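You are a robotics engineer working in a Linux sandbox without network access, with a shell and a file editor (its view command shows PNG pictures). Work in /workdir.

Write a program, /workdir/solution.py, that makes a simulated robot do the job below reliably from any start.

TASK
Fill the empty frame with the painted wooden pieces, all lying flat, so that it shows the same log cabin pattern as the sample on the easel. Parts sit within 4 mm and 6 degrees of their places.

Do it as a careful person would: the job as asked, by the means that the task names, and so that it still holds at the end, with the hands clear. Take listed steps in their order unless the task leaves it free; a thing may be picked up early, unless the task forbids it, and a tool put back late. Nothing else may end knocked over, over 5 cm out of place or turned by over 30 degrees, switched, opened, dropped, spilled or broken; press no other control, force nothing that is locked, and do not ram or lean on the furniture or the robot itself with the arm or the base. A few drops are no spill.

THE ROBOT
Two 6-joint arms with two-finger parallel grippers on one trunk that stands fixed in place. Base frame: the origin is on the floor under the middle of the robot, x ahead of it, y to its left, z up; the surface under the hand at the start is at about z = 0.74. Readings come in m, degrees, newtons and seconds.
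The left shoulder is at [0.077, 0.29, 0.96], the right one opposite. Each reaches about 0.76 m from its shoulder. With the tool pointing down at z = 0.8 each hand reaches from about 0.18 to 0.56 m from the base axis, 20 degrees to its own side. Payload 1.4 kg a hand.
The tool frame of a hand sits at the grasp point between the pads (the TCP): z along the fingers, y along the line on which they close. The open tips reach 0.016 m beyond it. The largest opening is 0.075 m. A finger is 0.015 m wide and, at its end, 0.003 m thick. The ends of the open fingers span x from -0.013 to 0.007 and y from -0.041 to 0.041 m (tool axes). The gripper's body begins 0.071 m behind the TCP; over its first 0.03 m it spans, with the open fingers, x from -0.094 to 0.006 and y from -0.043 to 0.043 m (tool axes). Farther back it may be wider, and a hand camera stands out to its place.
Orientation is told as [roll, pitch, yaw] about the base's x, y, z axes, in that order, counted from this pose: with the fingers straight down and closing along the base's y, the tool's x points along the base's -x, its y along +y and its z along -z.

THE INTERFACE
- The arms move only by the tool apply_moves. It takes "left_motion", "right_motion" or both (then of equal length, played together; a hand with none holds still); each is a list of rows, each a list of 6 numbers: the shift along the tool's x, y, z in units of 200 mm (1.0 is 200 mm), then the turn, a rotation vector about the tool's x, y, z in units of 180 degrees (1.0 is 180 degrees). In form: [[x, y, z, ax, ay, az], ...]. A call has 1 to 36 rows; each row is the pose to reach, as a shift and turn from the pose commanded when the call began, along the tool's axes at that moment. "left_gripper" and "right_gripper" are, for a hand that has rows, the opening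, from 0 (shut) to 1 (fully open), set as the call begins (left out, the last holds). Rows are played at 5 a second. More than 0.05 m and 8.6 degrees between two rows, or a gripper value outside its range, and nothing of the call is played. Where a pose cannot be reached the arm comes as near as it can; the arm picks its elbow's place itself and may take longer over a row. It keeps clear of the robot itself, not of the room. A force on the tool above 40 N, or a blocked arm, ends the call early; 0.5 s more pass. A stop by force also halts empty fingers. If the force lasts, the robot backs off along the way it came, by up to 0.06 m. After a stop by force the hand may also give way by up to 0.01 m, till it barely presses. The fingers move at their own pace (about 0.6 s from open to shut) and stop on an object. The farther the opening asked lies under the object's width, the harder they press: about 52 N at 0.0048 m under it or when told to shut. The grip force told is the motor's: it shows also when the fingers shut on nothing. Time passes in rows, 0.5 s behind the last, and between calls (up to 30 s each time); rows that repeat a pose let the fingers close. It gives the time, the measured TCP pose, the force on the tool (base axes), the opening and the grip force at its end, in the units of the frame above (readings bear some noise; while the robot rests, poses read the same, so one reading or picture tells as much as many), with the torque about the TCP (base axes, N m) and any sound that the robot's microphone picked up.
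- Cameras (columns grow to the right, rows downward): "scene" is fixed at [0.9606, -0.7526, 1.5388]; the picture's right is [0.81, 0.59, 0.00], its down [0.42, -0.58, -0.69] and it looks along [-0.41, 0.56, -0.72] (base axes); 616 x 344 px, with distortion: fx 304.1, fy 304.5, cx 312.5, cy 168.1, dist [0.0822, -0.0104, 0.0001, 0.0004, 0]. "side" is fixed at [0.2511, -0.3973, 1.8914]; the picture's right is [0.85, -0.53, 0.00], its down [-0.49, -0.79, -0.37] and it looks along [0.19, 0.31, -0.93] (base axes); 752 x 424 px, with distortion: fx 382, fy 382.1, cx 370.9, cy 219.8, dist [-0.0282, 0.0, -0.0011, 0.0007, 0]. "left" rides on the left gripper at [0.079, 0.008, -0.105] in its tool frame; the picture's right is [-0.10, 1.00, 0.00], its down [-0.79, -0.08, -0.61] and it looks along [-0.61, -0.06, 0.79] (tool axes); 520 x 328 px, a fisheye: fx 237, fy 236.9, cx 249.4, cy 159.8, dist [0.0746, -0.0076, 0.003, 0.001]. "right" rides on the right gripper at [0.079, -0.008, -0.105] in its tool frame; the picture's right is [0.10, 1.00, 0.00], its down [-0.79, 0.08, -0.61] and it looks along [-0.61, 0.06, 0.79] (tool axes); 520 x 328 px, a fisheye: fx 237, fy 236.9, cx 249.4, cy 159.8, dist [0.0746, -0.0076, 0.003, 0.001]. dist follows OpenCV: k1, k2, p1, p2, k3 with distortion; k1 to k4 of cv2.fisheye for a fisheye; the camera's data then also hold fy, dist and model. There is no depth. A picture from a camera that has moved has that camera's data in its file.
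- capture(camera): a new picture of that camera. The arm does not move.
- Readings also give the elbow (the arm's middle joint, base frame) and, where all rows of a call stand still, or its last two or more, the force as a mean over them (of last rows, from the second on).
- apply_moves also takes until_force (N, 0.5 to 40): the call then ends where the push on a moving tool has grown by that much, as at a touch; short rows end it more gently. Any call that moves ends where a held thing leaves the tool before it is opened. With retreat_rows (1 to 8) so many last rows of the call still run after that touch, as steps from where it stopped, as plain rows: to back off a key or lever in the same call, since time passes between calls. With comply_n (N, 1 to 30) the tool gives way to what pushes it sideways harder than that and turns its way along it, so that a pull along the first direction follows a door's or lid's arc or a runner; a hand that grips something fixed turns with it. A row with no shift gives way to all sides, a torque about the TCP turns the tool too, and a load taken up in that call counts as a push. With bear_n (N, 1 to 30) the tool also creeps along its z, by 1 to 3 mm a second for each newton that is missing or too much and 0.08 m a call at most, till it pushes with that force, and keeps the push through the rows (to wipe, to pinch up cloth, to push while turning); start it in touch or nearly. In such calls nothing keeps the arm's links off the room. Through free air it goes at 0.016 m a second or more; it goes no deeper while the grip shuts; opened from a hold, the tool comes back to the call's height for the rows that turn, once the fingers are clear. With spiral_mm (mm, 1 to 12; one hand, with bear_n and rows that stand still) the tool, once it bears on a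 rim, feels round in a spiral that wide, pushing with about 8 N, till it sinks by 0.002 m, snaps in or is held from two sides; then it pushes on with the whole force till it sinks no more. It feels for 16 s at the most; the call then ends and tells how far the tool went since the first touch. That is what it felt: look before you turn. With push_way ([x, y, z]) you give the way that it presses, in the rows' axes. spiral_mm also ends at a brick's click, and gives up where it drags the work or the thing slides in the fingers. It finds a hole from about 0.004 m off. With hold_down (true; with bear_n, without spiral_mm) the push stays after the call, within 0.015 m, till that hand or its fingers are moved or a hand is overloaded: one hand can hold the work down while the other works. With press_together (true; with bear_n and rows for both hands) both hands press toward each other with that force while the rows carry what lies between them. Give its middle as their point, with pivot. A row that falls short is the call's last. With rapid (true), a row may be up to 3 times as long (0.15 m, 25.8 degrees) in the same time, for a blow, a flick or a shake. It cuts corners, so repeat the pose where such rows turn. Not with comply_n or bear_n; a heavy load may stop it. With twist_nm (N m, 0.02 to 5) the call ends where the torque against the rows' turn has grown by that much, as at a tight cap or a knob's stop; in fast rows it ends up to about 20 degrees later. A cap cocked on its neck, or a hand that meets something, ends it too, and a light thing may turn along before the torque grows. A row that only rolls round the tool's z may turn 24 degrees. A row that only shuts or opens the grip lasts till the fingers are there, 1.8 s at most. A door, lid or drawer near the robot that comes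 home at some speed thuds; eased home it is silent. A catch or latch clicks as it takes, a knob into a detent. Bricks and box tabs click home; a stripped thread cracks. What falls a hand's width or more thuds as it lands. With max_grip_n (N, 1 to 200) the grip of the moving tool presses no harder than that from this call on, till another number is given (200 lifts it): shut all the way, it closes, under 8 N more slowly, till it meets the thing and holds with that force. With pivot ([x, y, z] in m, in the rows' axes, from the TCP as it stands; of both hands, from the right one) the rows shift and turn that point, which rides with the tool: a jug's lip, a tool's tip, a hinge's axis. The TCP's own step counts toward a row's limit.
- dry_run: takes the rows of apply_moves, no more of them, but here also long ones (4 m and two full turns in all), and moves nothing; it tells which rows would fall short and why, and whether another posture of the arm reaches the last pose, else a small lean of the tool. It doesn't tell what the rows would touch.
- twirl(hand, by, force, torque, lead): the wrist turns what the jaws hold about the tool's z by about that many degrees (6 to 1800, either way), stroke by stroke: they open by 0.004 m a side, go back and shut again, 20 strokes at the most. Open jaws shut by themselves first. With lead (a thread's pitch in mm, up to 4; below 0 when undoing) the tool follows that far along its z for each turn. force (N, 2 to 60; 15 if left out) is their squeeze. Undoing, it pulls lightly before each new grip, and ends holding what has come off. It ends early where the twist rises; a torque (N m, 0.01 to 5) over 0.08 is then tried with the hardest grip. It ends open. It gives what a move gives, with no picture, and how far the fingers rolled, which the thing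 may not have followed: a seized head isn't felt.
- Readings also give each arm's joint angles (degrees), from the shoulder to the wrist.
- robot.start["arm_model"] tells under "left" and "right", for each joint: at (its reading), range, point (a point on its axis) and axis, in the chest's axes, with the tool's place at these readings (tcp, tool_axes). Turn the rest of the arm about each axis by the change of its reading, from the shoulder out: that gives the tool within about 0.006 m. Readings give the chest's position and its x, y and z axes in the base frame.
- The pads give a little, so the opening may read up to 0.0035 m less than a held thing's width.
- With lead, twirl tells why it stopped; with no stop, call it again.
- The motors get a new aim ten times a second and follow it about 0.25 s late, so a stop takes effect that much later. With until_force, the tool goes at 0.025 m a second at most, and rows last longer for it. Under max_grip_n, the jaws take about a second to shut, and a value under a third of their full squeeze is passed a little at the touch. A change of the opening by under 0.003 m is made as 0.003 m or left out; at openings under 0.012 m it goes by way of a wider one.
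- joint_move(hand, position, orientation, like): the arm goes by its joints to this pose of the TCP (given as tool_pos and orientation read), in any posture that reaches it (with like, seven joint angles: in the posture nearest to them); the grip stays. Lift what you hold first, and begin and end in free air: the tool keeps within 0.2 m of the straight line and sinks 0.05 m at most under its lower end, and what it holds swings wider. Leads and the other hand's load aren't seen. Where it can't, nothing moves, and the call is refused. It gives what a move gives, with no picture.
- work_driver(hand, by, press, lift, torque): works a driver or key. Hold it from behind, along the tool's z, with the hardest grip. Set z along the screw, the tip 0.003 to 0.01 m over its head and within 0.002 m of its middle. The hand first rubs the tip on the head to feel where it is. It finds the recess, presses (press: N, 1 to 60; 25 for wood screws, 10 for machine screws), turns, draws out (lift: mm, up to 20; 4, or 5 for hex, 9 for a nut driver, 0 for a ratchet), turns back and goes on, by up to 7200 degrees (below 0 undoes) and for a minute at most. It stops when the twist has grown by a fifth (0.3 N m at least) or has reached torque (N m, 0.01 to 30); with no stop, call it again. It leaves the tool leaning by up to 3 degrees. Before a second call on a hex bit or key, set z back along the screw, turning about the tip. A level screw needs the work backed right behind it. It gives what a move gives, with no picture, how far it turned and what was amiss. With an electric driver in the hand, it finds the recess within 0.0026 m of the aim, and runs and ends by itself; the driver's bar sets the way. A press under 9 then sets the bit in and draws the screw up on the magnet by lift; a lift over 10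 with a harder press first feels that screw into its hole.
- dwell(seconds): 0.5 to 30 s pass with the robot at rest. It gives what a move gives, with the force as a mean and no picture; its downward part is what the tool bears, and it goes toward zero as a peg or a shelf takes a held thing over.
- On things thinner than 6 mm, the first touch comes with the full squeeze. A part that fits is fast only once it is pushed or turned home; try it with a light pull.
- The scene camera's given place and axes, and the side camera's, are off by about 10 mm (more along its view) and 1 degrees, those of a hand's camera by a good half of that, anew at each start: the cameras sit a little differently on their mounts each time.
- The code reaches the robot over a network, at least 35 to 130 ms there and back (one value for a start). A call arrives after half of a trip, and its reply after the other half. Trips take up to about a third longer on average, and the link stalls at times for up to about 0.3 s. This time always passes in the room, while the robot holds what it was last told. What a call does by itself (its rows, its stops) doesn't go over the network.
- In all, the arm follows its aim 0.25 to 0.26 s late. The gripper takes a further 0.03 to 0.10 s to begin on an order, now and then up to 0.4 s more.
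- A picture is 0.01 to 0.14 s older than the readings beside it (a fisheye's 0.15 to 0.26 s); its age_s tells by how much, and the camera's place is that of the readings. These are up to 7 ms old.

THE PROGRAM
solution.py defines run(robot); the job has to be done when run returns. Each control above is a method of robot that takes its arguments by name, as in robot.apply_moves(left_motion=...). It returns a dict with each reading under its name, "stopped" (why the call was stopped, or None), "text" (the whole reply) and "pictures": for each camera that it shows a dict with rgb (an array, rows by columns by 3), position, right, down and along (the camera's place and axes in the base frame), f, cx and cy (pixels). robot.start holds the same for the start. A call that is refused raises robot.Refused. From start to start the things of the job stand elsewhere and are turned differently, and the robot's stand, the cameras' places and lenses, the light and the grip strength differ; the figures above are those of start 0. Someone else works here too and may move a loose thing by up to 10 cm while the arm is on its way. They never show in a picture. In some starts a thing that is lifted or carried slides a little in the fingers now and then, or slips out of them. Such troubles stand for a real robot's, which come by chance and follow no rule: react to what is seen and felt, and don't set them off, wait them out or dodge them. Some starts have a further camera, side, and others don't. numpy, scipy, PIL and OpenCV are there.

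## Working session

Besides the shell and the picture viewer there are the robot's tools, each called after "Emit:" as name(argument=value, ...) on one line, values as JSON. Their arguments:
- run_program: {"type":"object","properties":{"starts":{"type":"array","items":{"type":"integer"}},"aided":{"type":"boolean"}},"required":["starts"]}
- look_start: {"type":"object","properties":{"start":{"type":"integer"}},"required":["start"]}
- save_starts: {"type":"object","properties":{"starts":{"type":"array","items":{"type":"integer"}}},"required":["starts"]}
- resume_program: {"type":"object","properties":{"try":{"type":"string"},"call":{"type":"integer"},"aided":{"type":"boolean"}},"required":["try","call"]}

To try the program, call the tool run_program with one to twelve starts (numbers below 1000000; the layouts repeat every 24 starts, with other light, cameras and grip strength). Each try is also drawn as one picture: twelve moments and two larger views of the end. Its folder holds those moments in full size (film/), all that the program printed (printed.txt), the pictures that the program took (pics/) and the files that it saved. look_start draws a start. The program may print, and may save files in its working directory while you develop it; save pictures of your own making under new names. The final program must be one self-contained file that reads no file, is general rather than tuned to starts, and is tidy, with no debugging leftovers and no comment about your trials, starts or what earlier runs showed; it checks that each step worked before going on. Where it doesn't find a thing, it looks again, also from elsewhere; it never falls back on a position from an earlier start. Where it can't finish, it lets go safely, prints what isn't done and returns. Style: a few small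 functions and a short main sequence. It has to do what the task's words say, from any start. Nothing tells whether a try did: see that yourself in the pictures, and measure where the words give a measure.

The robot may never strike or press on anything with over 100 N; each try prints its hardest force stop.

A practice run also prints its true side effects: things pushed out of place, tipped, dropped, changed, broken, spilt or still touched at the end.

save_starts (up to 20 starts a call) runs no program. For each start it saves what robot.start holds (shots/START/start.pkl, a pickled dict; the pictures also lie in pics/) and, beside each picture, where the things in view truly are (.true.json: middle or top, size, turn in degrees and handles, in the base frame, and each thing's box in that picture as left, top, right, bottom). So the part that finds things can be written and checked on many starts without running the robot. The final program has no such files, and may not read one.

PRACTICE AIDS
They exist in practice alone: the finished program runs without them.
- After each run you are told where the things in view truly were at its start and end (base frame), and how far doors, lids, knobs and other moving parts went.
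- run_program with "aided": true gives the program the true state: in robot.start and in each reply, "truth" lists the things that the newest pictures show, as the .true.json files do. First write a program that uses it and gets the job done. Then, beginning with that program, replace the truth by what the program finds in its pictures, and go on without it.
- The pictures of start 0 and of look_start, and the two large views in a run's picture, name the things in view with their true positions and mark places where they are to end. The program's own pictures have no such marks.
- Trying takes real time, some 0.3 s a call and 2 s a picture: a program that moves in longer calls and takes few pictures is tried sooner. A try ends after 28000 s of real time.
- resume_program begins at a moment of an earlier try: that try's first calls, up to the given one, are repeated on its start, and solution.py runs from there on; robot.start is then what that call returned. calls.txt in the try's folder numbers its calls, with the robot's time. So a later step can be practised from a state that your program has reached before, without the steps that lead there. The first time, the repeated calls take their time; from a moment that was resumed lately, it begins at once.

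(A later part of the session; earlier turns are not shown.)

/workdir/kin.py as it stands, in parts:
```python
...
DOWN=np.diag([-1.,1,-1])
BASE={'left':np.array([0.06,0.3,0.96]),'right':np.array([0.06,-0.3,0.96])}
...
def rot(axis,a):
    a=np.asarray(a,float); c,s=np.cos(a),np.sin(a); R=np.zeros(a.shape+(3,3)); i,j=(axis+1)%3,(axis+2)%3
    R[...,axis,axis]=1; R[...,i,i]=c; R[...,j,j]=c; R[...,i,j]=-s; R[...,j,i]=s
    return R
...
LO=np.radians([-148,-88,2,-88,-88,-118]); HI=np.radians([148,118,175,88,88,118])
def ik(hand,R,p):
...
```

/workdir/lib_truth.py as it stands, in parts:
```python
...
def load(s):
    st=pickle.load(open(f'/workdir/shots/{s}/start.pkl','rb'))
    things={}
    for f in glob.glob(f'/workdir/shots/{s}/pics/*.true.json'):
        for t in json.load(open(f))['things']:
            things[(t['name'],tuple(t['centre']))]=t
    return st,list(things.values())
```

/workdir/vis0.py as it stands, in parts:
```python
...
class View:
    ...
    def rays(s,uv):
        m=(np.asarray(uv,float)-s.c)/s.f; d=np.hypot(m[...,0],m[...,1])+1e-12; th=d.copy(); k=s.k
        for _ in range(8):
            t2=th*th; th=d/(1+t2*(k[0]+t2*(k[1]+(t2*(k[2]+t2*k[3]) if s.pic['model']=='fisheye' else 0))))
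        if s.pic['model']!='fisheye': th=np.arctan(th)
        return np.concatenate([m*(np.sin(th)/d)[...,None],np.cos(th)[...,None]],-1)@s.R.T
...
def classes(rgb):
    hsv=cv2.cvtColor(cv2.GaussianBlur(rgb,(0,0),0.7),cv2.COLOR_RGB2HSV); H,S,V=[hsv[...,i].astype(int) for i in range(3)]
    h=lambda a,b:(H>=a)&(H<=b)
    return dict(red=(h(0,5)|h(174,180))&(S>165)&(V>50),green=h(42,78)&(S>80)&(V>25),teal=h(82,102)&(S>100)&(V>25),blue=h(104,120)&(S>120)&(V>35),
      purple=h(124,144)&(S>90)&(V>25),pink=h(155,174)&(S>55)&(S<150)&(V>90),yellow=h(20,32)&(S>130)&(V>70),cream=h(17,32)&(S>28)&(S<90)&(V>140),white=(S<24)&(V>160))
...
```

```bash
cd /workdir; cat cal0.py; cat cal1.py; cat solution.py; cat lib_truth.py; head -60 all_truth.txt
```

```text
from vis0 import *
import sys
def gripmask(pics):
    ch=[]
    for p in pics:
        im=cv2.GaussianBlur(p['rgb'],(0,0),0.8).astype(float); ch.append(im[...,0]-im[...,2])
    m=np.percentile(ch,85,axis=0)>25
    return cv2.erode(m.astype(np.uint8),np.ones((7,7)))>0
def coarse(v,B,mask):
    cl=classes(v.rgb); maps={k:cv2.GaussianBlur((m&mask).astype(np.float32),(0,0),2) for k,m in cl.items()}
    pts=[(b['name'],np.array([[x,0,0.006] for x in np.linspace(-b['h'][0]+0.004,b['h'][0]-0.004,7)])@b['R'].T+b['c']) for b in B if b['name'] in maps and b['name'] not in('white',)]
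    P=np.concatenate([p for n,p in pts]); idx=np.repeat([list(maps).index(n) for n,p in pts],7); MM=np.stack(list(maps.values()))
    rng=np.random.default_rng(0); R0,t0=v.R.copy(),v.t.copy(); mu=np.zeros(6); sg=np.array([.008]*3+[.04]*3)
    for it in range(7):
        X=mu+sg*rng.normal(size=(500,6)); Rs=Rot.from_rotvec(X[:,3:]).as_matrix()
        Q=np.einsum('kji,kpj->kpi',Rs,P[None]-t0-X[:,None,:3])+t0
        uv=np.round(v.project(Q)).astype(int); ok=(uv>=0).all(-1)&(uv<[520,328]).all(-1); uv=np.clip(uv,0,[519,327])
        sc=(MM[idx[None],uv[...,1],uv[...,0]]*ok).sum(1)-0.15*((X/np.array([.008]*3+[.04]*3))**2).sum(1)
        el=X[np.argsort(-sc)[:25]]; mu=el.mean(0); sg=el.std(0)*1.2
    v.R=Rot.from_rotvec(mu[3:]).as_matrix()@R0; v.t=t0+mu[:3]
def refine(v,B,mask,ranges=(6,5,4,3,2,2)):
    for rng in ranges:
        D=[]
        for k,b in enumerate(B):
            idx,uv,n,sc=calipers(v,b['M'],b['R'],b['c'],rng,mask); g=sc>5
            D.append((b['M'][idx[g],:3]@b['R'].T+b['c'],uv[g],n[g],sc[g],np.full(g.sum(),k),idx[g]))
        P,uv,n,sc,kk,ii=[np.concatenate(x) for x in zip(*D)]
        for it in range(3):
            g,pr=grad(v,P,n); r=((uv-pr)*n).sum(1); J=-np.c_[g,np.cross(P-v.t,g)]
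            w=np.minimum(sc/20,1)/(1+(r/(0.3*rng))**2)
            Hh=J.T@(J*w[:,None])+np.diag([1e3]*3+[100]*3); d=np.linalg.solve(Hh,J.T@(w*r))
            v.t=v.t+d[:3]; v.R=Rot.from_rotvec(d[3:]).as_matrix()@v.R
    return dict(r=r,w=w,P=P,uv=uv,n=n,k=kk,i=ii,cov=np.linalg.inv(Hh),sc=sc)
if __name__=='__main__':
  for d,s,cam in [('runs/005_start0',0,'right'),('runs/005_start24',24,'right'),('runs/005_start48',48,'right'),('runs/006_start0',0,'left'),('runs/006_start24',24,'left'),('runs/006_start0',0,'right'),('runs/006_start24',24,'right')]:
    pics=load_pics(d,cam); B=bodies(s); mask=gripmask(pics if len(set(tuple(np.round(p['position'],1)) for p in pics))>8 else load_pics(d.replace('006','005'),cam)); res=[]; ims=[]
    for p in pics:
        v=View(p); R0,t0=v.R.copy(),v.t.copy(); coarse(v,B,mask); o=refine(v,B,mask)
        o.update(R0=R0,t0=t0,R=v.R,t=v.t,file=p['file']); res.append(o); ims.append(draw(v,B,1.5))
    pickle.dump(res,open(f'cal_{d[5:]}_{cam}.pkl','wb'))
    print(d,cam,'inl',np.round([np.mean(np.abs(o['r'])<0.7) for o in res],2)[:20])
    print('  dt',np.round(np.mean([o['t']-o['t0'] for o in res],0)*1e3,1),np.round(np.std([o['t']-o['t0'] for o in res],0)*1e3,1),'dR',np.round(np.median([np.degrees(Rot.from_matrix(o['R']@o['R0'].T).magnitude()) for o in res]),2))
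    if d=='runs/005_start0': cv2.imwrite('v/a.png',np.vstack([np.hstack(ims[i:i+2]) for i in (3,13,21)]))
from vis0 import *
from scipy.optimize import least_squares
np.set_printoptions(precision=2,suppress=True,linewidth=200)
def mount(cam):
    st,_=load(0); p=View(st['pictures'][cam]); R,t=fk(cam,canon(cam,st['arm_model'][cam]['at'])); return R.T@p.R,R.T@(p.t-t)
def chain(hand,q):
    R1=rot(2,q[0]); ax=R1[:,1]; rad=R1[:,0]; z=np.array([0,0,1.]); a=q[1]; b=a+q[2]; c=b+q[3]; d=lambda x:rad*np.sin(x)+z*np.cos(x)
    S=BASE[hand]+SH*rad; E=S+UPPER*d(a); W=E+FORE*d(b-BEND); A=W+WRIST*d(c); R,p=fk(hand,q)
    return np.array([BASE[hand],S,E,W,A,A]),np.array([z,ax,ax,ax,R1@rot(1,c)[:,0],R[:,2]]),R,p
def grav(hand,q):
    P,X,R,p=chain(hand,q); coms=[(1,1.47,(P[1]+P[2])/2),(2,0.98,(P[2]+P[3])/2),(3,0.47,(P[3]+P[4])/2),(4,0.4,P[4]),(5,0.7,P[4]+0.08*R[:,2]+0.01*R[:,0])]
    return np.array([sum(np.cross(c-P[j],[0,0,-9.81*m])@X[j] for k,m,c in coms if k>=j) for j in range(6)])
def data(name,cam):
    res=pickle.load(open(name,'rb')); Rm,tm=mount(cam); out=[]
    for o in res:
        R=o['R0']@Rm.T; q,_=ik(cam,R,o['t0']-R@tm); o['q']=q; o['g']=grav(cam,q)
        o['good']=np.mean(np.abs(o['r'])<0.7)>0.75 and len(set(o['k']))>=4
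    for i,o in enumerate(res): o['dir']=np.sign(o['q']-res[i-1]['q']) if i else np.zeros(6)
    return res
def pred(cam,o,x,Rm,tm):
    q=o['q']+np.radians(x[:6]+x[12:18]*o['g']+x[18:24]*o['dir']+x[30:36]*(o['q']-[0,0.7,1.3,1,0,0])+x[36:42]*np.sign(o['g'])); R,t=fk(cam,q)
    Rb=Rot.from_rotvec(np.radians(x[27:30])).as_matrix(); R=Rb@R; t=BASE[cam]+Rb@(t-BASE[cam])+x[24:27]/1e3
    return R@Rot.from_rotvec(np.radians(x[9:12])).as_matrix()@Rm,t+R@(tm+x[6:9]/1e3)
def fit(name,cam,groups):
    res=[o for o in data(name,cam) if o['good']]; Rm,tm=mount(cam); sg=np.full(42,1e-4)
    G=dict(off=(0,6,5),mt=(6,9,5),mr=(9,12,0.6),flex=(12,18,2),back=(18,24,1),bt=(24,27,3),br=(27,30,.5),scale=(30,36,2),play=(36,42,1))
    for g in groups: a,b,s=G[g]; sg[a:b]=s
    def err(x):
        E=[]
        for o in res:
            R,t=pred(cam,o,x,Rm,tm); E.append(np.r_[(o['t']-t)*1e3,np.degrees(Rot.from_matrix(o['R']@R.T).as_rotvec())])
        return np.array(E)
    r=least_squares(lambda z:np.r_[(err(z*sg)/[1,1,1,.25,.25,.25]).ravel(),z],np.zeros(42),loss='soft_l1'); x=r.x*sg; E=err(x)
    print(name,len(res),groups,'rms',np.sqrt((E**2).mean(0)),'mad',1.48*np.median(np.abs(E),0))
    return x,G
if __name__=='__main__':
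  for name,cam in [('cal_005_start0_right.pkl','right'),('cal_005_start24_right.pkl','right'),('cal_005_start48_right.pkl','right'),('cal_006_start0_left.pkl','left'),('cal_006_start24_left.pkl','left')]:
    for groups in (['off','mt','mr'],['off','mt','mr','flex'],['off','mt','mr','flex','back','bt','br','scale','play']):
        x,G=fit(name,cam,groups)
        if len(groups)>3: print('    ',' '.join(f'{g}{x[G[g][0]:G[g][1]]}' for g in groups))
import numpy as np
from scipy.spatial.transform import Rotation as Rot
DOWN=np.diag([-1.,1,-1])
BASE={'left':np.array([0.06,0.3,0.96]),'right':np.array([0.06,-0.3,0.96])}
SIGN={'left':np.array([-1,1,1,1,-1,-1.]),'right':np.ones(6)}
UPPER,FORE,BEND,WRIST,HAND,OFFSET,SH=0.264,0.2522,0.24016,0.0744,0.1659,0.044,0.02
def rot(axis,a):
    a=np.asarray(a,float); c,s=np.cos(a),np.sin(a); R=np.zeros(a.shape+(3,3)); i,j=(axis+1)%3,(axis+2)%3
    R[...,axis,axis]=1; R[...,i,i]=c; R[...,j,j]=c; R[...,i,j]=-s; R[...,j,i]=s
    return R
def canon(hand,deg):
    q=np.radians(np.delete(np.array(deg,float),2)); q[4]-=np.pi/2
    return q*SIGN[hand]
def fk(hand,q,P=None):
    U,F,B,W,H,O,S=P if P is not None else (UPPER,FORE,BEND,WRIST,HAND,OFFSET,SH)
    q=np.asarray(q); R1=rot(2,q[...,0]); a=q[...,1]; b=a+q[...,2]; c=b+q[...,3]
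    r=S+U*np.sin(a)+F*np.sin(b-B)+W*np.sin(c); z=U*np.cos(a)+F*np.cos(b-B)+W*np.cos(c)
    A=BASE[hand]+np.stack([r*np.cos(q[...,0]),r*np.sin(q[...,0]),z],-1)
    R=R1@rot(1,c)@rot(0,q[...,4])@rot(2,q[...,5])
    return R,A+R@np.array([O,0,H])
def read_pose(r,hand):
    return Rot.from_euler('xyz',r[hand+'_orientation'],degrees=True).as_matrix()@DOWN,np.array(r[hand+'_tool_pos'])
LO=np.radians([-148,-88,2,-88,-88,-118]); HI=np.radians([148,118,175,88,88,118])
def ik(hand,R,p):
    A=p-R@np.array([OFFSET,0,HAND])-BASE[hand]
    q0=np.arctan2(A[...,1],A[...,0]); M=rot(2,-q0)@R
    c=np.arctan2(M[...,0,2],M[...,2,2])%(2*np.pi)
    r=np.hypot(A[...,0],A[...,1])-SH-WRIST*np.sin(c); z=A[...,2]-WRIST*np.cos(c)
    k=(r*r+z*z-UPPER**2-FORE**2)/(2*UPPER*FORE)
    e=np.arccos(np.clip(k,-1,1))
    a=np.arctan2(r,z)-np.arctan2(FORE*np.sin(e),UPPER+FORE*np.cos(e))
    q=np.stack([q0,a,e+BEND,c-a-e-BEND,-np.arcsin(np.clip(M[...,1,2],-1,1)),np.arctan2(M[...,1,0],M[...,1,1])],-1)
    return q,np.hypot(r,z)
def orient(R): return Rot.from_matrix(R@DOWN).as_euler('xyz',degrees=True).tolist()
def chain(hand,q):
    R1=rot(2,q[0]); ax=R1[:,1]; rad=R1[:,0]; z=np.array([0,0,1.]); a=q[1]; b=a+q[2]; c=b+q[3]; d=lambda x:rad*np.sin(x)+z*np.cos(x)
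    S=BASE[hand]+SH*rad; E=S+UPPER*d(a); W=E+FORE*d(b-BEND); A=W+WRIST*d(c); R,p=fk(hand,q)
    return np.array([BASE[hand],S,E,W,A,A]),np.array([z,ax,ax,ax,R1@rot(1,c)[:,0],R[:,2]]),R,p
def jac(h,q):
    P,X,R,p=chain(h,q); return np.r_[np.cross(X,p-P).T,X.T]
def qread(r,h):
    q=canon(h,r[h+'_joint angles']); R,p=read_pose(r,h); R0,p0=fk(h,q); P,X,_,_=chain(h,q); J=jac(h,q)
    Je=np.cross(X,P[2]-P).T*[1,1,0,0,0,0]
    A=np.r_[J[:3]/1e-4,J[3:]/6e-4,Je/1.5e-4,np.eye(6)/6e-4]; b=np.r_[(p-p0)/1e-4,Rot.from_matrix(R@R0.T).as_rotvec()/6e-4,(r[h+'_elbow']-P[2])/1.5e-4,np.zeros(6)]
    return q+np.linalg.lstsq(A,b,rcond=None)[0]
import time,pickle
np.set_printoptions(precision=2,suppress=True,linewidth=200)
def run(robot):
    log=[]; st={}; rad=np.radians; h='right'
    def jm(q):
        R,p=fk(h,q); st['c']=q; st['q']=qread(robot.joint_move(hand=h,position=p.tolist(),orientation=orient(R)),h)
    def play(qs,tag,want=None):
        R0,p0=fk(h,st['c']); rows=[]; full=[]; last=st['c']
        for q in qs:
            n=int(np.ceil(max(np.linalg.norm(fk(h,q)[1]-fk(h,last)[1])/0.047,np.abs(q-last).sum()/0.14,1e-6)))
            full+=[last+(q-last)*(k+1)/n for k in range(n)]; last=q
        for q in full:
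            R,p=fk(h,q); rows.append(np.r_[R0.T@(p-p0)/0.2,Rot.from_matrix(R0.T@R).as_rotvec()/np.pi].tolist())
        r=robot.apply_moves(**{h+'_motion':rows}); before=st['q']; st['c']=last; st['q']=qread(r,h)
        log.append(dict(tag=tag,c=last,q=st['q'],before=before,want=want,F=r[h+'_contact_force']))
    w=rad([0.3,0.9,0.52,0.26,0.46,0.48]); b=rad([0.07,0.25,-0.13,0.11,0,0.11])
    def go(q,n,tag,ease=True):
        q0=st['q']; s=np.tanh((q-q0)/rad(0.1)); ts=np.arange(1,n+1)/n
        if ease: ts=np.sin(ts*np.pi/2)
        play([q0+(q-q0)*t+w*s-b for t in ts],tag,q)
    try:
        q0,_=ik(h,rot(1,-0.2)@DOWN,np.array([0.48,-0.15,0.86])); jm(q0); rng=np.random.default_rng(0)
        for k in range(5): play([q0],'zero')
        for k in range(8): play([q0+1e-5*(k%2)],'tiny')
        for j in (3,4):
            for k in range(1,11): play([q0+np.eye(6)[j]*rad(0.12*k)],f'j{j}')
        for k in range(12):
            R=rot(2,rng.uniform(-.1,.1))@rot(1,-0.2)@DOWN; p=np.array([0.48,-0.15,0.86])+rng.uniform(-0.025,0.025,3); q,_=ik(h,R,p)
            go(q,4,'go'); go(q,1,'fix1'); go(q,1,'fix2'); 
            for i in range(2):
                e=(fk(h,q)[1]-fk(h,st['q'])[1])[:2]; d=np.zeros(6); d[3:5]=np.linalg.solve(jac(h,st['q'])[:2,3:5],e); go(st['q']+d,1,f'wrist{i}'); log[-1]['want']=q
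            R1,p1=fk(h,st['q']); q1,_=ik(h,R1,p1-[0,0,0.02]); go(q1,4 if k%2 else 2,f'down{k%2}')
            R1,p1=fk(h,st['q']); a=rng.uniform(0,6.3); q1,_=ik(h,R1,p1+[0.01*np.cos(a),0.01*np.sin(a),0]); go(q1,3,'side')
    finally: pickle.dump(log,open('log.pkl','wb'))
import json,pickle,glob,numpy as np
def load(s):
    st=pickle.load(open(f'/workdir/shots/{s}/start.pkl','rb'))
    things={}
    for f in glob.glob(f'/workdir/shots/{s}/pics/*.true.json'):
        for t in json.load(open(f))['things']:
            things[(t['name'],tuple(t['centre']))]=t
    return st,list(things.values())
== 0 ['scene', 'right', 'left', 'side'] [(344, 616, 3), (328, 520, 3), (328, 520, 3), (424, 752, 3)] [0.3073, 0.1282, 1.0078] [0.2561, -0.471, 0.9917] [0.0001, -0.0, 0.96]
    empty frame [0.483, -0.151, 0.747] [0.206, 0.206, 0.014] 179.0 0 {}
    red wooden square [0.427, 0.007, 0.749] [0.036, 0.036, 0.018] -127.0 0 {}
    white wooden strip [0.558, -0.508, 0.749] [0.036, 0.018, 0.018] -44.0 0 {}
    white wooden strip [0.505, 0.035, 0.749] [0.054, 0.018, 0.018] -19.0 0 {}
    green wooden strip [0.294, 0.014, 0.749] [0.054, 0.018, 0.018] 48.0 0 {}
    green wooden strip [0.46, 0.349, 0.749] [0.072, 0.018, 0.018] -97.0 0 {}
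    yellow wooden strip [0.327, 0.178, 0.749] [0.072, 0.018, 0.018] -20.0 0 {}
    yellow wooden strip [0.526, -0.399, 0.749] [0.09, 0.018, 0.018] -106.0 0 {}
    blue wooden strip [0.605, 0.385, 0.749] [0.09, 0.018, 0.018] 80.0 0 {}
    blue wooden strip [0.424, -0.347, 0.749] [0.108, 0.018, 0.018] 69.0 0 {}
    pink wooden strip [0.691, -0.086, 0.749] [0.108, 0.018, 0.018] -43.0 0 {}
    pink wooden strip [0.547, -0.611, 0.749] [0.126, 0.018, 0.018] 128.0 0 {}
    purple wooden strip [0.548, 0.163, 0.749] [0.126, 0.018, 0.018] 116.0 0 {}
    purple wooden strip [0.692, -0.181, 0.749] [0.144, 0.018, 0.018] -9.0 0 {}
    cream wooden strip [0.69, 0.155, 0.749] [0.144, 0.018, 0.018] -153.0 0 {}
    cream wooden strip [0.57, -0.3, 0.749] [0.162, 0.018, 0.018] -6.0 0 {}
== 1 ['scene', 'right', 'left', 'side'] [(344, 616, 3), (328, 520, 3), (328, 520, 3), (424, 752, 3)] [0.2811, 0.4381, 1.0042] [0.2432, -0.486, 1.0148] [-0.0001, 0.0001, 0.9599]
    empty frame [0.569, -0.139, 0.747] [0.206, 0.206, 0.014] 11.0 0 {}
    red wooden square [0.31, 0.06, 0.749] [0.036, 0.036, 0.018] -125.0 0 {}
    white wooden strip [0.322, -0.182, 0.749] [0.036, 0.018, 0.018] -141.0 0 {}
    white wooden strip [0.566, 0.069, 0.749] [0.054, 0.018, 0.018] -141.0 0 {}
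    green wooden strip [0.313, 0.2, 0.749] [0.054, 0.018, 0.018] -22.0 0 {}
    green wooden strip [0.499, 0.038, 0.749] [0.072, 0.018, 0.018] -98.0 0 {}
    yellow wooden strip [0.372, 0.119, 0.749] [0.072, 0.018, 0.018] -83.0 0 {}
    yellow wooden strip [0.449, -0.612, 0.749] [0.09, 0.018, 0.018] -85.0 0 {}
    blue wooden strip [0.375, -0.052, 0.749] [0.09, 0.018, 0.018] -119.0 0 {}
    blue wooden strip [0.665, -0.357, 0.749] [0.108, 0.018, 0.018] 155.0 0 {}
    pink wooden strip [0.33, -0.3, 0.749] [0.108, 0.018, 0.018] -69.0 0 {}
    pink wooden strip [0.323, -0.503, 0.749] [0.126, 0.018, 0.018] 113.0 0 {}
    purple wooden strip [0.507, 0.351, 0.749] [0.126, 0.018, 0.018] -57.0 0 {}
    purple wooden strip [0.476, -0.434, 0.749] [0.144, 0.018, 0.018] 0.0 0 {}
    cream wooden strip [0.506, 0.193, 0.749] [0.144, 0.018, 0.018] 138.0 0 {}
    cream wooden strip [0.464, -0.334, 0.749] [0.162, 0.018, 0.018] 35.0 0 {}
== 2 ['scene', 'right', 'left', 'side'] [(344, 616, 3), (328, 520, 3), (328, 520, 3), (424, 752, 3)] [0.2683, 0.2887, 1.0299] [0.2723, -0.0318, 0.9546] [-0.0001, -0.0001, 0.9598]
    empty frame [0.529, 0.042, 0.747] [0.206, 0.206, 0.014] -88.0 0 {}
    red wooden square [0.707, 0.439, 0.749] [0.036, 0.036, 0.018] -52.0 0 {}
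    white wooden strip [0.281, -0.157, 0.749] [0.036, 0.018, 0.018] -87.0 0 {}
    white wooden strip [0.606, 0.289, 0.749] [0.054, 0.018, 0.018] -19.0 0 {}
    green wooden strip [0.589, 0.504, 0.749] [0.054, 0.018, 0.018] -64.0 0 {}
    green wooden strip [0.615, 0.437, 0.749] [0.072, 0.018, 0.018] -8.0 0 {}
    yellow wooden strip [0.51, 0.334, 0.749] [0.072, 0.018, 0.018] -158.0 0 {}
    yellow wooden strip [0.299, -0.271, 0.749] [0.09, 0.018, 0.018] 139.0 0 {}
    blue wooden strip [0.359, 0.545, 0.749] [0.09, 0.018, 0.018] -90.0 0 {}
    blue wooden strip [0.308, -0.05, 0.749] [0.108, 0.018, 0.018] -18.0 0 {}
    pink wooden strip [0.286, 0.074, 0.749] [0.108, 0.018, 0.018] 132.0 0 {}
    pink wooden strip [0.581, -0.418, 0.749] [0.126, 0.018, 0.018] -36.0 0 {}
    purple wooden strip [0.27, 0.31, 0.749] [0.126, 0.018, 0.018] -108.0 0 {}
    purple wooden strip [0.644, -0.231, 0.749] [0.144, 0.018, 0.018] -110.0 0 {}
    cream wooden strip [0.455, 0.45, 0.749] [0.144, 0.018, 0.018] 119.0 0 {}
    cream wooden strip [0.47, -0.162, 0.749] [0.162, 0.018, 0.018] -45.0 0 {}
== 3 ['scene', 'right', 'left', 'side'] [(344, 616, 3), (328, 520, 3), (328, 520, 3), (424, 752, 3)] [0.3311, 0.2147, 0.9784] [0.2874, -0.4285, 1.0086] [0.0001, 0.0002, 0.96]
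    empty frame [0.381, -0.044, 0.747] [0.206, 0.206, 0.014] -92.0 0 {}
    red wooden square [0.671, 0.177, 0.749] [0.036, 0.036, 0.018] 91.0 0 {}
    white wooden strip [0.446, -0.353, 0.749] [0.036, 0.018, 0.018] -56.0 0 {}
    white wooden strip [0.557, -0.144, 0.749] [0.054, 0.018, 0.018] 26.0 0 {}
    green wooden strip [0.395, 0.431, 0.749] [0.054, 0.018, 0.018] -94.0 0 {}
    green wooden strip [0.488, 0.407, 0.749] [0.072, 0.018, 0.018] -27.0 0 {}
    yellow wooden strip [0.376, 0.138, 0.749] [0.072, 0.018, 0.018] 57.0 0 {}
    yellow wooden strip [0.693, -0.266, 0.749] [0.09, 0.018, 0.018] 30.0 0 {}
```

View /workdir/start0/pics/000_side.png

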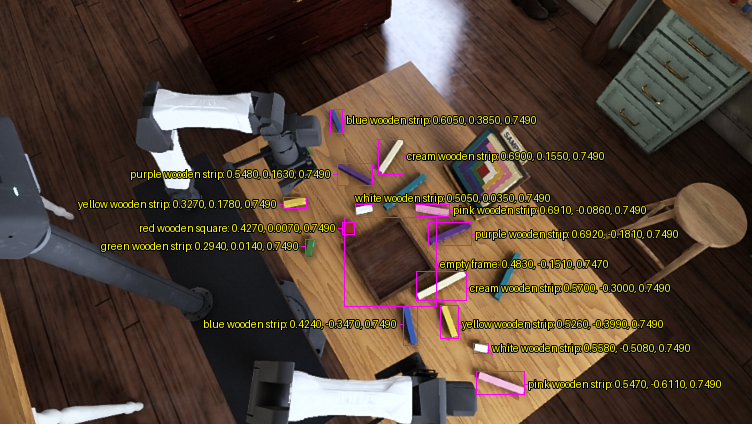

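View /workdir/start0/pics/000_scene.png

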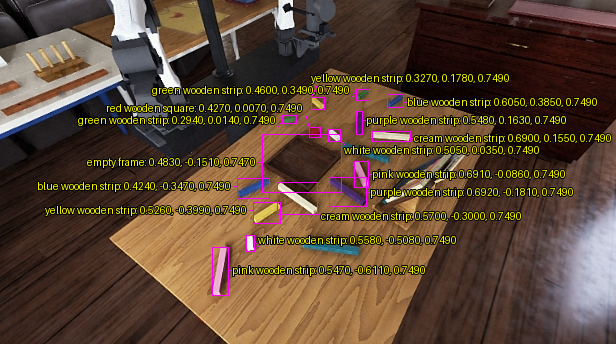

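```bash
cd /workdir; ls runs runs/005_start0 runs/005_start0/pics | head -120; cat shots/0/pics/*side*.true.json | head -c 3000; python -c "
from lib_truth import *
for s in range(24):
    st,T=load(s); print(s,len(T),[t['name'] for t in T if 'wooden' not in t['name']], sum('teal' in t['name'] for t in T))
"
```

```text
runs:
003_start3
004_start0
005_start0
005_start24
005_start48
006_start0
006_start24
007_start3
008_start3
009_start4
010_start4
010_start5

runs/005_start0:
calls.txt
film
film.png
pics
printed.txt
solution.py

runs/005_start0/pics:
000_left.json
000_left.png
000_right.json
000_right.png
000_scene.json
000_scene.png
000_side.json
000_side.png
006_right.json
006_right.png
009_right.json
009_right.png
013_right.json
013_right.png
016_right.json
016_right.png
020_right.json
020_right.png
023_right.json
023_right.png
027_right.json
027_right.png
030_right.json
030_right.png
034_right.json
034_right.png
037_right.json
037_right.png
041_right.json
041_right.png
044_right.json
044_right.png
048_right.json
048_right.png
051_right.json
051_right.png
055_right.json
055_right.png
058_right.json
058_right.png
062_right.json
062_right.png
065_right.json
065_right.png
069_right.json
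069_right.png
072_right.json
072_right.png
076_right.json
076_right.png
079_right.json
079_right.png
083_right.json
083_right.png
086_right.json
086_right.png
090_right.json
090_right.png
093_right.json
093_right.png
097_right.json
097_right.png
100_right.json
100_right.png
104_right.json
104_right.png
107_right.json
107_right.png
111_right.json
111_right.png
114_right.json
114_right.png
118_right.json
118_right.png
121_right.json
121_right.png
125_right.json
125_right.png
128_right.json
128_right.png
132_right.json
132_right.png
135_right.json
135_right.png
139_right.json
139_right.png
142_right.json
142_right.png
146_right.json
146_right.png
149_right.json
149_right.png
152_right.json
152_right.png
156_right.json
156_right.png
159_right.json
{"time_s": 0.0, "things": [{"name": "empty frame", "centre": [0.483, -0.151, 0.747], "size": [0.206, 0.206, 0.014], "yaw": 179.0, "tilt": 0, "foot_top_z": [0.74, 0.754], "box": [344, 217, 436, 306]}, {"name": "red wooden square", "centre": [0.427, 0.007, 0.749], "size": [0.036, 0.036, 0.018], "yaw": -127.0, "tilt": 0, "foot_top_z": [0.74, 0.758], "box": [342, 222, 354, 234]}, {"name": "white wooden strip", "centre": [0.558, -0.508, 0.749], "size": [0.036, 0.018, 0.018], "yaw": -44.0, "tilt": 0, "foot_top_z": [0.74, 0.758], "box": [473, 343, 488, 353]}, {"name": "white wooden strip", "centre": [0.505, 0.035, 0.749], "size": [0.054, 0.018, 0.018], "yaw": -19.0, "tilt": 0, "foot_top_z": [0.74, 0.758], "box": [355, 204, 373, 215]}, {"name": "green wooden strip", "centre": [0.294, 0.014, 0.749], "size": [0.054, 0.018, 0.018], "yaw": 48.0, "tilt": 0, "foot_top_z": [0.74, 0.758], "box": [305, 239, 315, 257]}, {"name": "green wooden strip", "centre": [0.46, 0.349, 0.749], "size": [0.072, 0.018, 0.018], "yaw": -97.0, "tilt": 0, "foot_top_z":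 [0.74, 0.758]}, {"name": "yellow wooden strip", "centre": [0.327, 0.178, 0.749], "size": [0.072, 0.018, 0.018], "yaw": -20.0, "tilt": 0, "foot_top_z": [0.74, 0.758], "box": [283, 197, 306, 208]}, {"name": "yellow wooden strip", "centre": [0.526, -0.399, 0.749], "size": [0.09, 0.018, 0.018], "yaw": -106.0, "tilt": 0, "foot_top_z": [0.74, 0.758], "box": [440, 305, 458, 338]}, {"name": "blue wooden strip", "centre": [0.605, 0.385, 0.749], "size": [0.09, 0.018, 0.018], "yaw": 80.0, "tilt": 0, "foot_top_z": [0.74, 0.758], "box": [330, 109, 342, 133]}, {"name": "blue wooden strip", "centre": [0.424, -0.347, 0.749], "size": [0.108, 0.018, 0.018], "yaw": 69.0, "tilt": 0, "foot_top_z": [0.74, 0.758], "box": [403, 306, 417, 345]}, {"name": "pink wooden strip", "centre": [0.691, -0.086, 0.749], "size": [0.108, 0.018, 0.018], "yaw": -43.0, "tilt": 0, "foot_top_z": [0.74, 0.758], "box": [415, 204, 449, 216]}, {"name": "pink wooden strip", "centre": [0.547, -0.611, 0.749], "size": [0.126, 0.018, 0.018], "yaw": 128.0, "tilt": 0, "foot_top_z": [0.74, 0.758], "box": [476, 371, 524, 394]}, {"name": "purple wooden strip", "centre": [0.548, 0.163, 0.749], "size": [0.126, 0.018, 0.018], "yaw": 116.0, "tilt": 0, "foot_top_z": [0.74, 0.758], "box": [337, 163, 372, 185]}, {"name": "purple wooden strip", "centre": [0.692, -0.181, 0.749], "size": [0.144, 0.018, 0.018], "yaw": -9.0, "tilt": 0, "foot_top_z": [0.74, 0.758], "box": [428, 222, 471, 245]}, {"name": "cream wooden strip", "centre": [0.69, 0.155, 0.749], "size": [0.144, 0.018, 0.018], "yaw": -153.0, "tilt": 0, "foot_top_z": [0.74, 0.758], "box": [378, 139, 403, 174]}, {"name": "cream wooden strip", "centre": [0.57, -0.3, 0.749], "size": [0.162, 0.018, 0.018], "yaw": -6.0, "tilt": 0, "foot_top_z": [0.74, 0.758], "box": [416, 271, 466, 300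]}]}0 16 ['empty frame'] 0
1 16 ['empty frame'] 0
2 16 ['empty frame'] 0
3 16 ['empty frame'] 0
4 16 ['empty frame'] 0
5 16 ['empty frame'] 0
6 16 ['empty frame'] 0
7 16 ['empty frame'] 0
8 16 ['empty frame'] 0
9 16 ['empty frame'] 0
10 16 ['empty frame'] 0
11 16 ['empty frame'] 0
12 16 ['empty frame'] 0
13 16 ['empty frame'] 0
14 16 ['empty frame'] 0
15 16 ['empty frame'] 0
16 16 ['empty frame'] 0
17 16 ['empty frame'] 0
18 16 ['empty frame'] 0
19 16 ['empty frame'] 0
20 16 ['empty frame'] 0
21 16 ['empty frame'] 0
22 16 ['empty frame'] 0
23 16 ['empty frame'] 0
```

```bash
cd /workdir; cat > teal.py <<'E'
from vis0 import *
from scipy.optimize import least_squares
def plane(v,uv,z):
    d=v.rays(uv); return v.t+d*((z-v.t[2])/d[...,2])[...,None]
out={}
for s in range(24):
    st,T=load(s); L=[]
    for t in T:
        L.append(dict(name=t['name'].split()[0],L=t['size'][0],W=t['size'][1],xy=np.array(t['centre'][:2]),yaw=np.radians(t['yaw'])))
    found=[]
    for cam in ('side','scene'):
        v=View(st['pictures'][cam]); cl=classes(v.rgb)
        # affine correction from known pieces
        A=[];Bq=[];C={}
        for name in ('teal','red','green','blue','purple','pink','yellow'):
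            n,lab,stt,cen=cv2.connectedComponentsWithStats(cl[name].astype(np.uint8)); C[name]=[]
            for i in range(1,n):
                if stt[i,4]<15: continue
                P=plane(v,np.argwhere(lab==i)[:,::-1],0.752)[:,:2]; c=P.mean(0); w,V=np.linalg.eigh(np.cov(P.T)); C[name].append((c,np.sqrt(12*w),np.arctan2(V[1,1],V[0,1])))
        for p in L:
            if p['name'] in C and C[p['name']]:
                c,w,a=min(C[p['name']],key=lambda o:np.linalg.norm(o[0]-p['xy']))
                if np.linalg.norm(c-p['xy'])<0.06 and abs(w[1]-p['L'])<0.02: A.append(np.r_[c,1]); Bq.append(p['xy'])
        M=np.linalg.lstsq(np.array(A),np.array(Bq),rcond=None)[0]
        for c,w,a in C['teal']:
            c2=np.r_[c,1]@M
            if 0.12<w[1]<0.21 and w[0]<0.04 and 0.15<c2[0]<0.85 and abs(c2[1])<0.8 and all(np.linalg.norm(c2-f[0])>0.04 for f in found): found.append((c2,w[1],a))
    found.sort(key=lambda f:f[1])
    print(s,[(np.round(f[0],3).tolist(),round(f[1],3),round(np.degrees(f[2]))) for f in found])
    for f,l in zip(found[-2:],(0.162,0.18)): L.append(dict(name='teal',L=l,W=0.018,xy=f[0],yaw=f[2]))
    out[s]=L
pickle.dump(out,open('layouts.pkl','wb'))
E
python teal.py
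```

```text
0 [([0.754, -0.387], np.float64(0.155), -153), ([0.652, 0.018], np.float64(0.171), -171)]
1 [([0.54, -0.568], np.float64(0.157), 50), ([0.642, 0.257], np.float64(0.177), 83)]
2 [([0.443, -0.335], np.float64(0.167), 179), ([0.557, 0.238], np.float64(0.183), -174)]
3 [([0.647, -0.402], np.float64(0.158), 107), ([0.506, 0.132], np.float64(0.176), 164)]
4 [([0.326, -0.233], np.float64(0.127), 106), ([0.418, 0.004], np.float64(0.158), 171)]
5 [([0.295, -0.335], np.float64(0.157), 77), ([0.503, 0.2], np.float64(0.174), -178)]
6 [([0.359, -0.422], np.float64(0.159), 127), ([0.288, -0.023], np.float64(0.176), 113)]
7 [([0.441, -0.354], np.float64(0.156), -178), ([0.335, 0.01], np.float64(0.175), 90)]
8 [([0.687, -0.327], np.float64(0.153), 180), ([0.566, 0.189], np.float64(0.174), -178)]
9 [([0.529, -0.511], np.float64(0.151), 158), ([0.741, 0.344], np.float64(0.163), 120)]
10 [([0.276, -0.293], np.float64(0.16), 61), ([0.501, 0.203], np.float64(0.18), 80)]
11 [([0.633, -0.401], np.float64(0.159), -158), ([0.688, 0.222], np.float64(0.175), -178)]
12 [([0.548, -0.448], np.float64(0.151), -146), ([0.454, 0.104], np.float64(0.17), 177)]
13 [([0.646, -0.364], np.float64(0.158), 178), ([0.302, -0.114], np.float64(0.177), 106)]
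14 [([0.42, -0.439], np.float64(0.162), 170), ([0.646, 0.151], np.float64(0.174), -157)]
15 [([0.405, -0.697], np.float64(0.159), 142), ([0.544, -0.296], np.float64(0.173), 132)]
16 [([0.378, -0.234], np.float64(0.159), 119), ([0.544, 0.209], np.float64(0.17), 179)]
17 [([0.587, -0.233], np.float64(0.156), 97), ([0.554, 0.227], np.float64(0.173), -169)]
18 [([0.559, -0.544], np.float64(0.152), 170), ([0.489, 0.036], np.float64(0.173), -177)]
19 [([0.617, -0.517], np.float64(0.157), 145), ([0.51, 0.079], np.float64(0.177), 172)]
20 [([0.565, -0.422], np.float64(0.157), -175), ([0.537, 0.104], np.float64(0.175), 178)]
21 [([0.59, -0.537], np.float64(0.157), 89), ([0.349, 0.252], np.float64(0.185), 165)]
22 [([0.557, -0.383], np.float64(0.157), -165), ([0.534, 0.214], np.float64(0.174), 68)]
23 [([0.686, -0.503], np.float64(0.151), -163), ([0.248, -0.025], np.float64(0.169), 176)]
```

```bash
cd /workdir; ls runs/006_start0/pics | grep png | tail -30 | tr '\n' ' '; python -c "
import cv2,glob,numpy as np
f=sorted(glob.glob('runs/005_start0/pics/*_right.png'))
ims=[cv2.resize(cv2.imread(f[i]),None,fx=1.5,fy=1.5,interpolation=cv2.INTER_CUBIC) for i in (3,13,21,len(f)-1)]
cv2.imwrite('v/a.png',np.vstack([np.hstack(ims[:2]),np.hstack(ims[2:])]))"
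```

```text
116_left.png 120_left.png 123_left.png 127_left.png 130_left.png 134_left.png 137_left.png 141_left.png 144_left.png 148_left.png 151_left.png 155_left.png 158_left.png 162_left.png 165_left.png 168_left.png 172_left.png 175_left.png 178_left.png 182_left.png 185_left.png 188_left.png 192_left.png 195_left.png 199_left.png 201_left.png 203_left.png 205_left.png 208_left.png 210_left.png 
```

View /workdir/v/a.png

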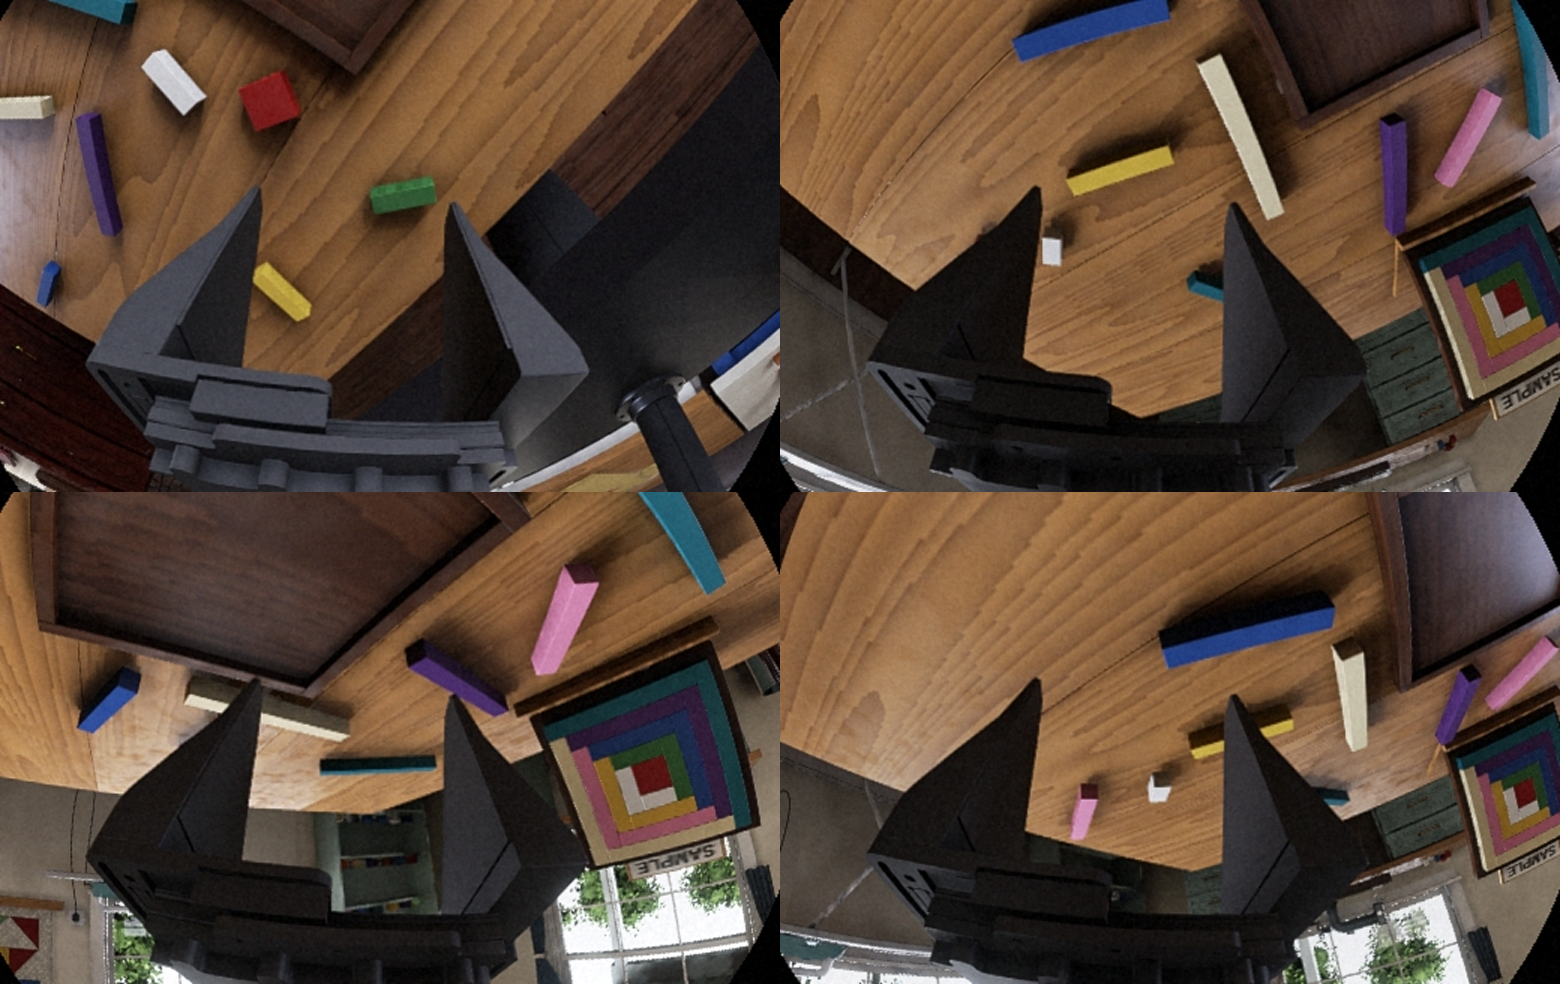

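```bash
cd /workdir; python -c "
import cv2,glob,numpy as np
o=[]
for d in ('005_start0','005_start24'):
  f=sorted(glob.glob('runs/'+d+'/pics/*_right.png'))
  im=cv2.imread(f[21])[70:290,320:520][::-1,::-1]
  o.append(cv2.resize((255*(im/255.)**0.6).astype(np.uint8),None,fx=3.5,fy=3.5,interpolation=cv2.INTER_CUBIC))
cv2.imwrite('v/a.png',np.hstack(o))"
cat > reach.py <<'E'
from kin import *
import pickle
Ls=pickle.load(open('layouts.pkl','rb'))
def best(xy,yaw,L,z,tilts,rolls,end=0.012):
    m=9
    for h in BASE:
        o,t,r,f=np.meshgrid(np.linspace(-1,1,5)*max(L/2-end,0),np.radians(tilts),np.radians(rolls),[0,np.pi],indexing='ij')
        R=rot(2,yaw+f)@rot(0,r)@rot(1,-t)@DOWN
        p=np.stack([xy[0]+o*np.cos(yaw),xy[1]+o*np.sin(yaw),z+0*o],-1)-0.016*R[...,2]
        q,d=ik(h,R,p); ok=((q>LO+0.08)&(q<HI-0.08)).all(-1)
        m=min(m,np.where(ok,d,9).min())
    return m
slots=[('red',36,36,0,0,0)]
x0,x1,y0,y1=-18,18,-18,18
names='white white green green yellow yellow blue blue pink pink purple purple cream cream teal teal'.split()
for i,n in enumerate(names):
    k=i%4
    if k==0: slots.append((n,y1-y0,18,x1+9,(y0+y1)/2,90)); x1+=18
    if k==1: slots.append((n,x1-x0,18,(x0+x1)/2,y0-9,0)); y0-=18
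    if k==2: slots.append((n,y1-y0,18,x0-9,(y0+y1)/2,90)); x0-=18
    if k==3: slots.append((n,x1-x0,18,(x0+x1)/2,y1+9,0)); y1+=18
if __name__=='__main__':
  for s,L in Ls.items():
    fr=L[0]; a=(fr['yaw']+np.pi/4)%(np.pi/2)-np.pi/4
    if s==15: a=np.radians(-44)
    bad=[]
    for p in L[1:]:
        d=best(p['xy'],p['yaw'],p['L'],0.747,[0,15,30],[0])
        if d>0.505:
            d2=best(p['xy'],p['yaw'],p['L'],0.747,[0,15,30],[-30,-15,0,15,30]); bad.append(f"{p['name']}{p['L']*1e3:.0f}:{d*1e3:.0f}/{d2*1e3:.0f}")
    sl=[]
    for n,l,w,x,y,b in slots:
        d=best(fr['xy']+rot(2,a)[:2,:2]@[x/1e3,y/1e3],a+np.radians(b),l/1e3,0.755,[0,15,30],[0],end=max(0.012,l/1e3/4))
        if d>0.5: sl.append(f'{n[:2]}{l}:{d*1e3:.0f}')
    print(s,fr['xy'],round(np.degrees(a)),'| pieces',' '.join(bad),'| slots',' '.join(sl))
E
python reach.py
```

```text
0 [ 0.483 -0.151] -1 | pieces pink108:591/477 cream144:519/433 teal162:553/479 | slots 
1 [ 0.569 -0.139] 11 | pieces teal162:520/389 teal180:563/432 | slots wh36:539 ye72:556 pi108:574 cr144:592
2 [0.529 0.042] 2 | pieces red36:604/489 green54:546/414 purple144:516/396 | slots ye72:511 pi108:525 cr144:540
3 [ 0.381 -0.044] -2 | pieces red36:590/463 yellow90:507/451 teal162:522/401 | slots 
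4 [ 0.498 -0.141] 2 | pieces  | slots cr144:505
5 [0.409 0.043] 4 | pieces red36:561/428 white54:536/413 green72:550/519 pink108:571/464 cream162:520/422 | slots 
6 [ 0.544 -0.066] 0 | pieces white54:513/392 yellow90:628/502 pink108:519/493 purple144:550/550 cream144:667/536 | slots wh36:509 ye72:523 pi108:539 cr144:555
7 [0.536 0.061] 2 | pieces white36:543/510 blue90:635/521 | slots ye72:513 pi108:528 cr144:543
8 [0.548 0.05 ] -3 | pieces blue108:545/517 purple126:594/493 | slots wh36:522 ye72:537 pi108:553 cr144:569
9 [ 0.55  -0.001] -1 | pieces white36:529/416 yellow72:534/416 blue108:675/544 pink108:510/379 teal180:605/484 | slots wh36:533 ye72:545 pi108:559 cr144:573
10 [ 0.415 -0.038] -1 | pieces pink108:516/473 | slots 
11 [0.551 0.07 ] -3 | pieces red36:629/501 white54:617/490 cream162:537/496 | slots wh36:520 ye72:535 pi108:552 cr144:568
12 [ 0.51 -0.04] 4 | pieces green72:532/421 yellow90:511/380 blue108:535/478 | slots ye72:505 pi108:521 cr144:537
13 [ 0.51 -0.07] 0 | pieces purple126:616/496 | slots pi108:505 cr144:521
14 [ 0.57  -0.059] -5 | pieces yellow90:552/439 purple144:521/399 | slots wh36:527 ye72:540 pi108:554 cr144:569
15 [ 0.437 -0.395] -44 | pieces white54:511/431 green54:615/493 green72:641/543 blue90:610/537 cream144:580/494 | slots 
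16 [0.548 0.032] -1 | pieces white36:570/504 green72:544/420 pink108:550/443 purple126:536/500 | slots wh36:524 ye72:538 pi108:553 cr144:568
17 [0.51 0.03] 0 | pieces yellow72:507/381 pink126:543/418 teal162:511/380 | slots ye72:500 pi108:515 cr144:530
18 [ 0.455 -0.117] -13 | pieces red36:634/502 white36:624/513 white54:570/437 blue108:551/424 | slots 
19 [ 0.51 -0.07] 0 | pieces green72:539/457 cream144:572/478 | slots pi108:505 cr144:521
20 [ 0.594 -0.075] 4 | pieces white36:526/425 | slots wh36:562 gr54:507 ye72:579 pi108:595 cr144:612
21 [ 0.405 -0.079] -3 | pieces red36:518/392 blue108:519/393 teal162:519/395 | slots 
22 [ 0.524 -0.066] -12 | pieces blue90:592/470 pink126:586/456 | slots cr144:505
23 [ 0.514 -0.147] -20 | pieces red36:598/478 white54:583/569 teal162:515/438 | slots 
```

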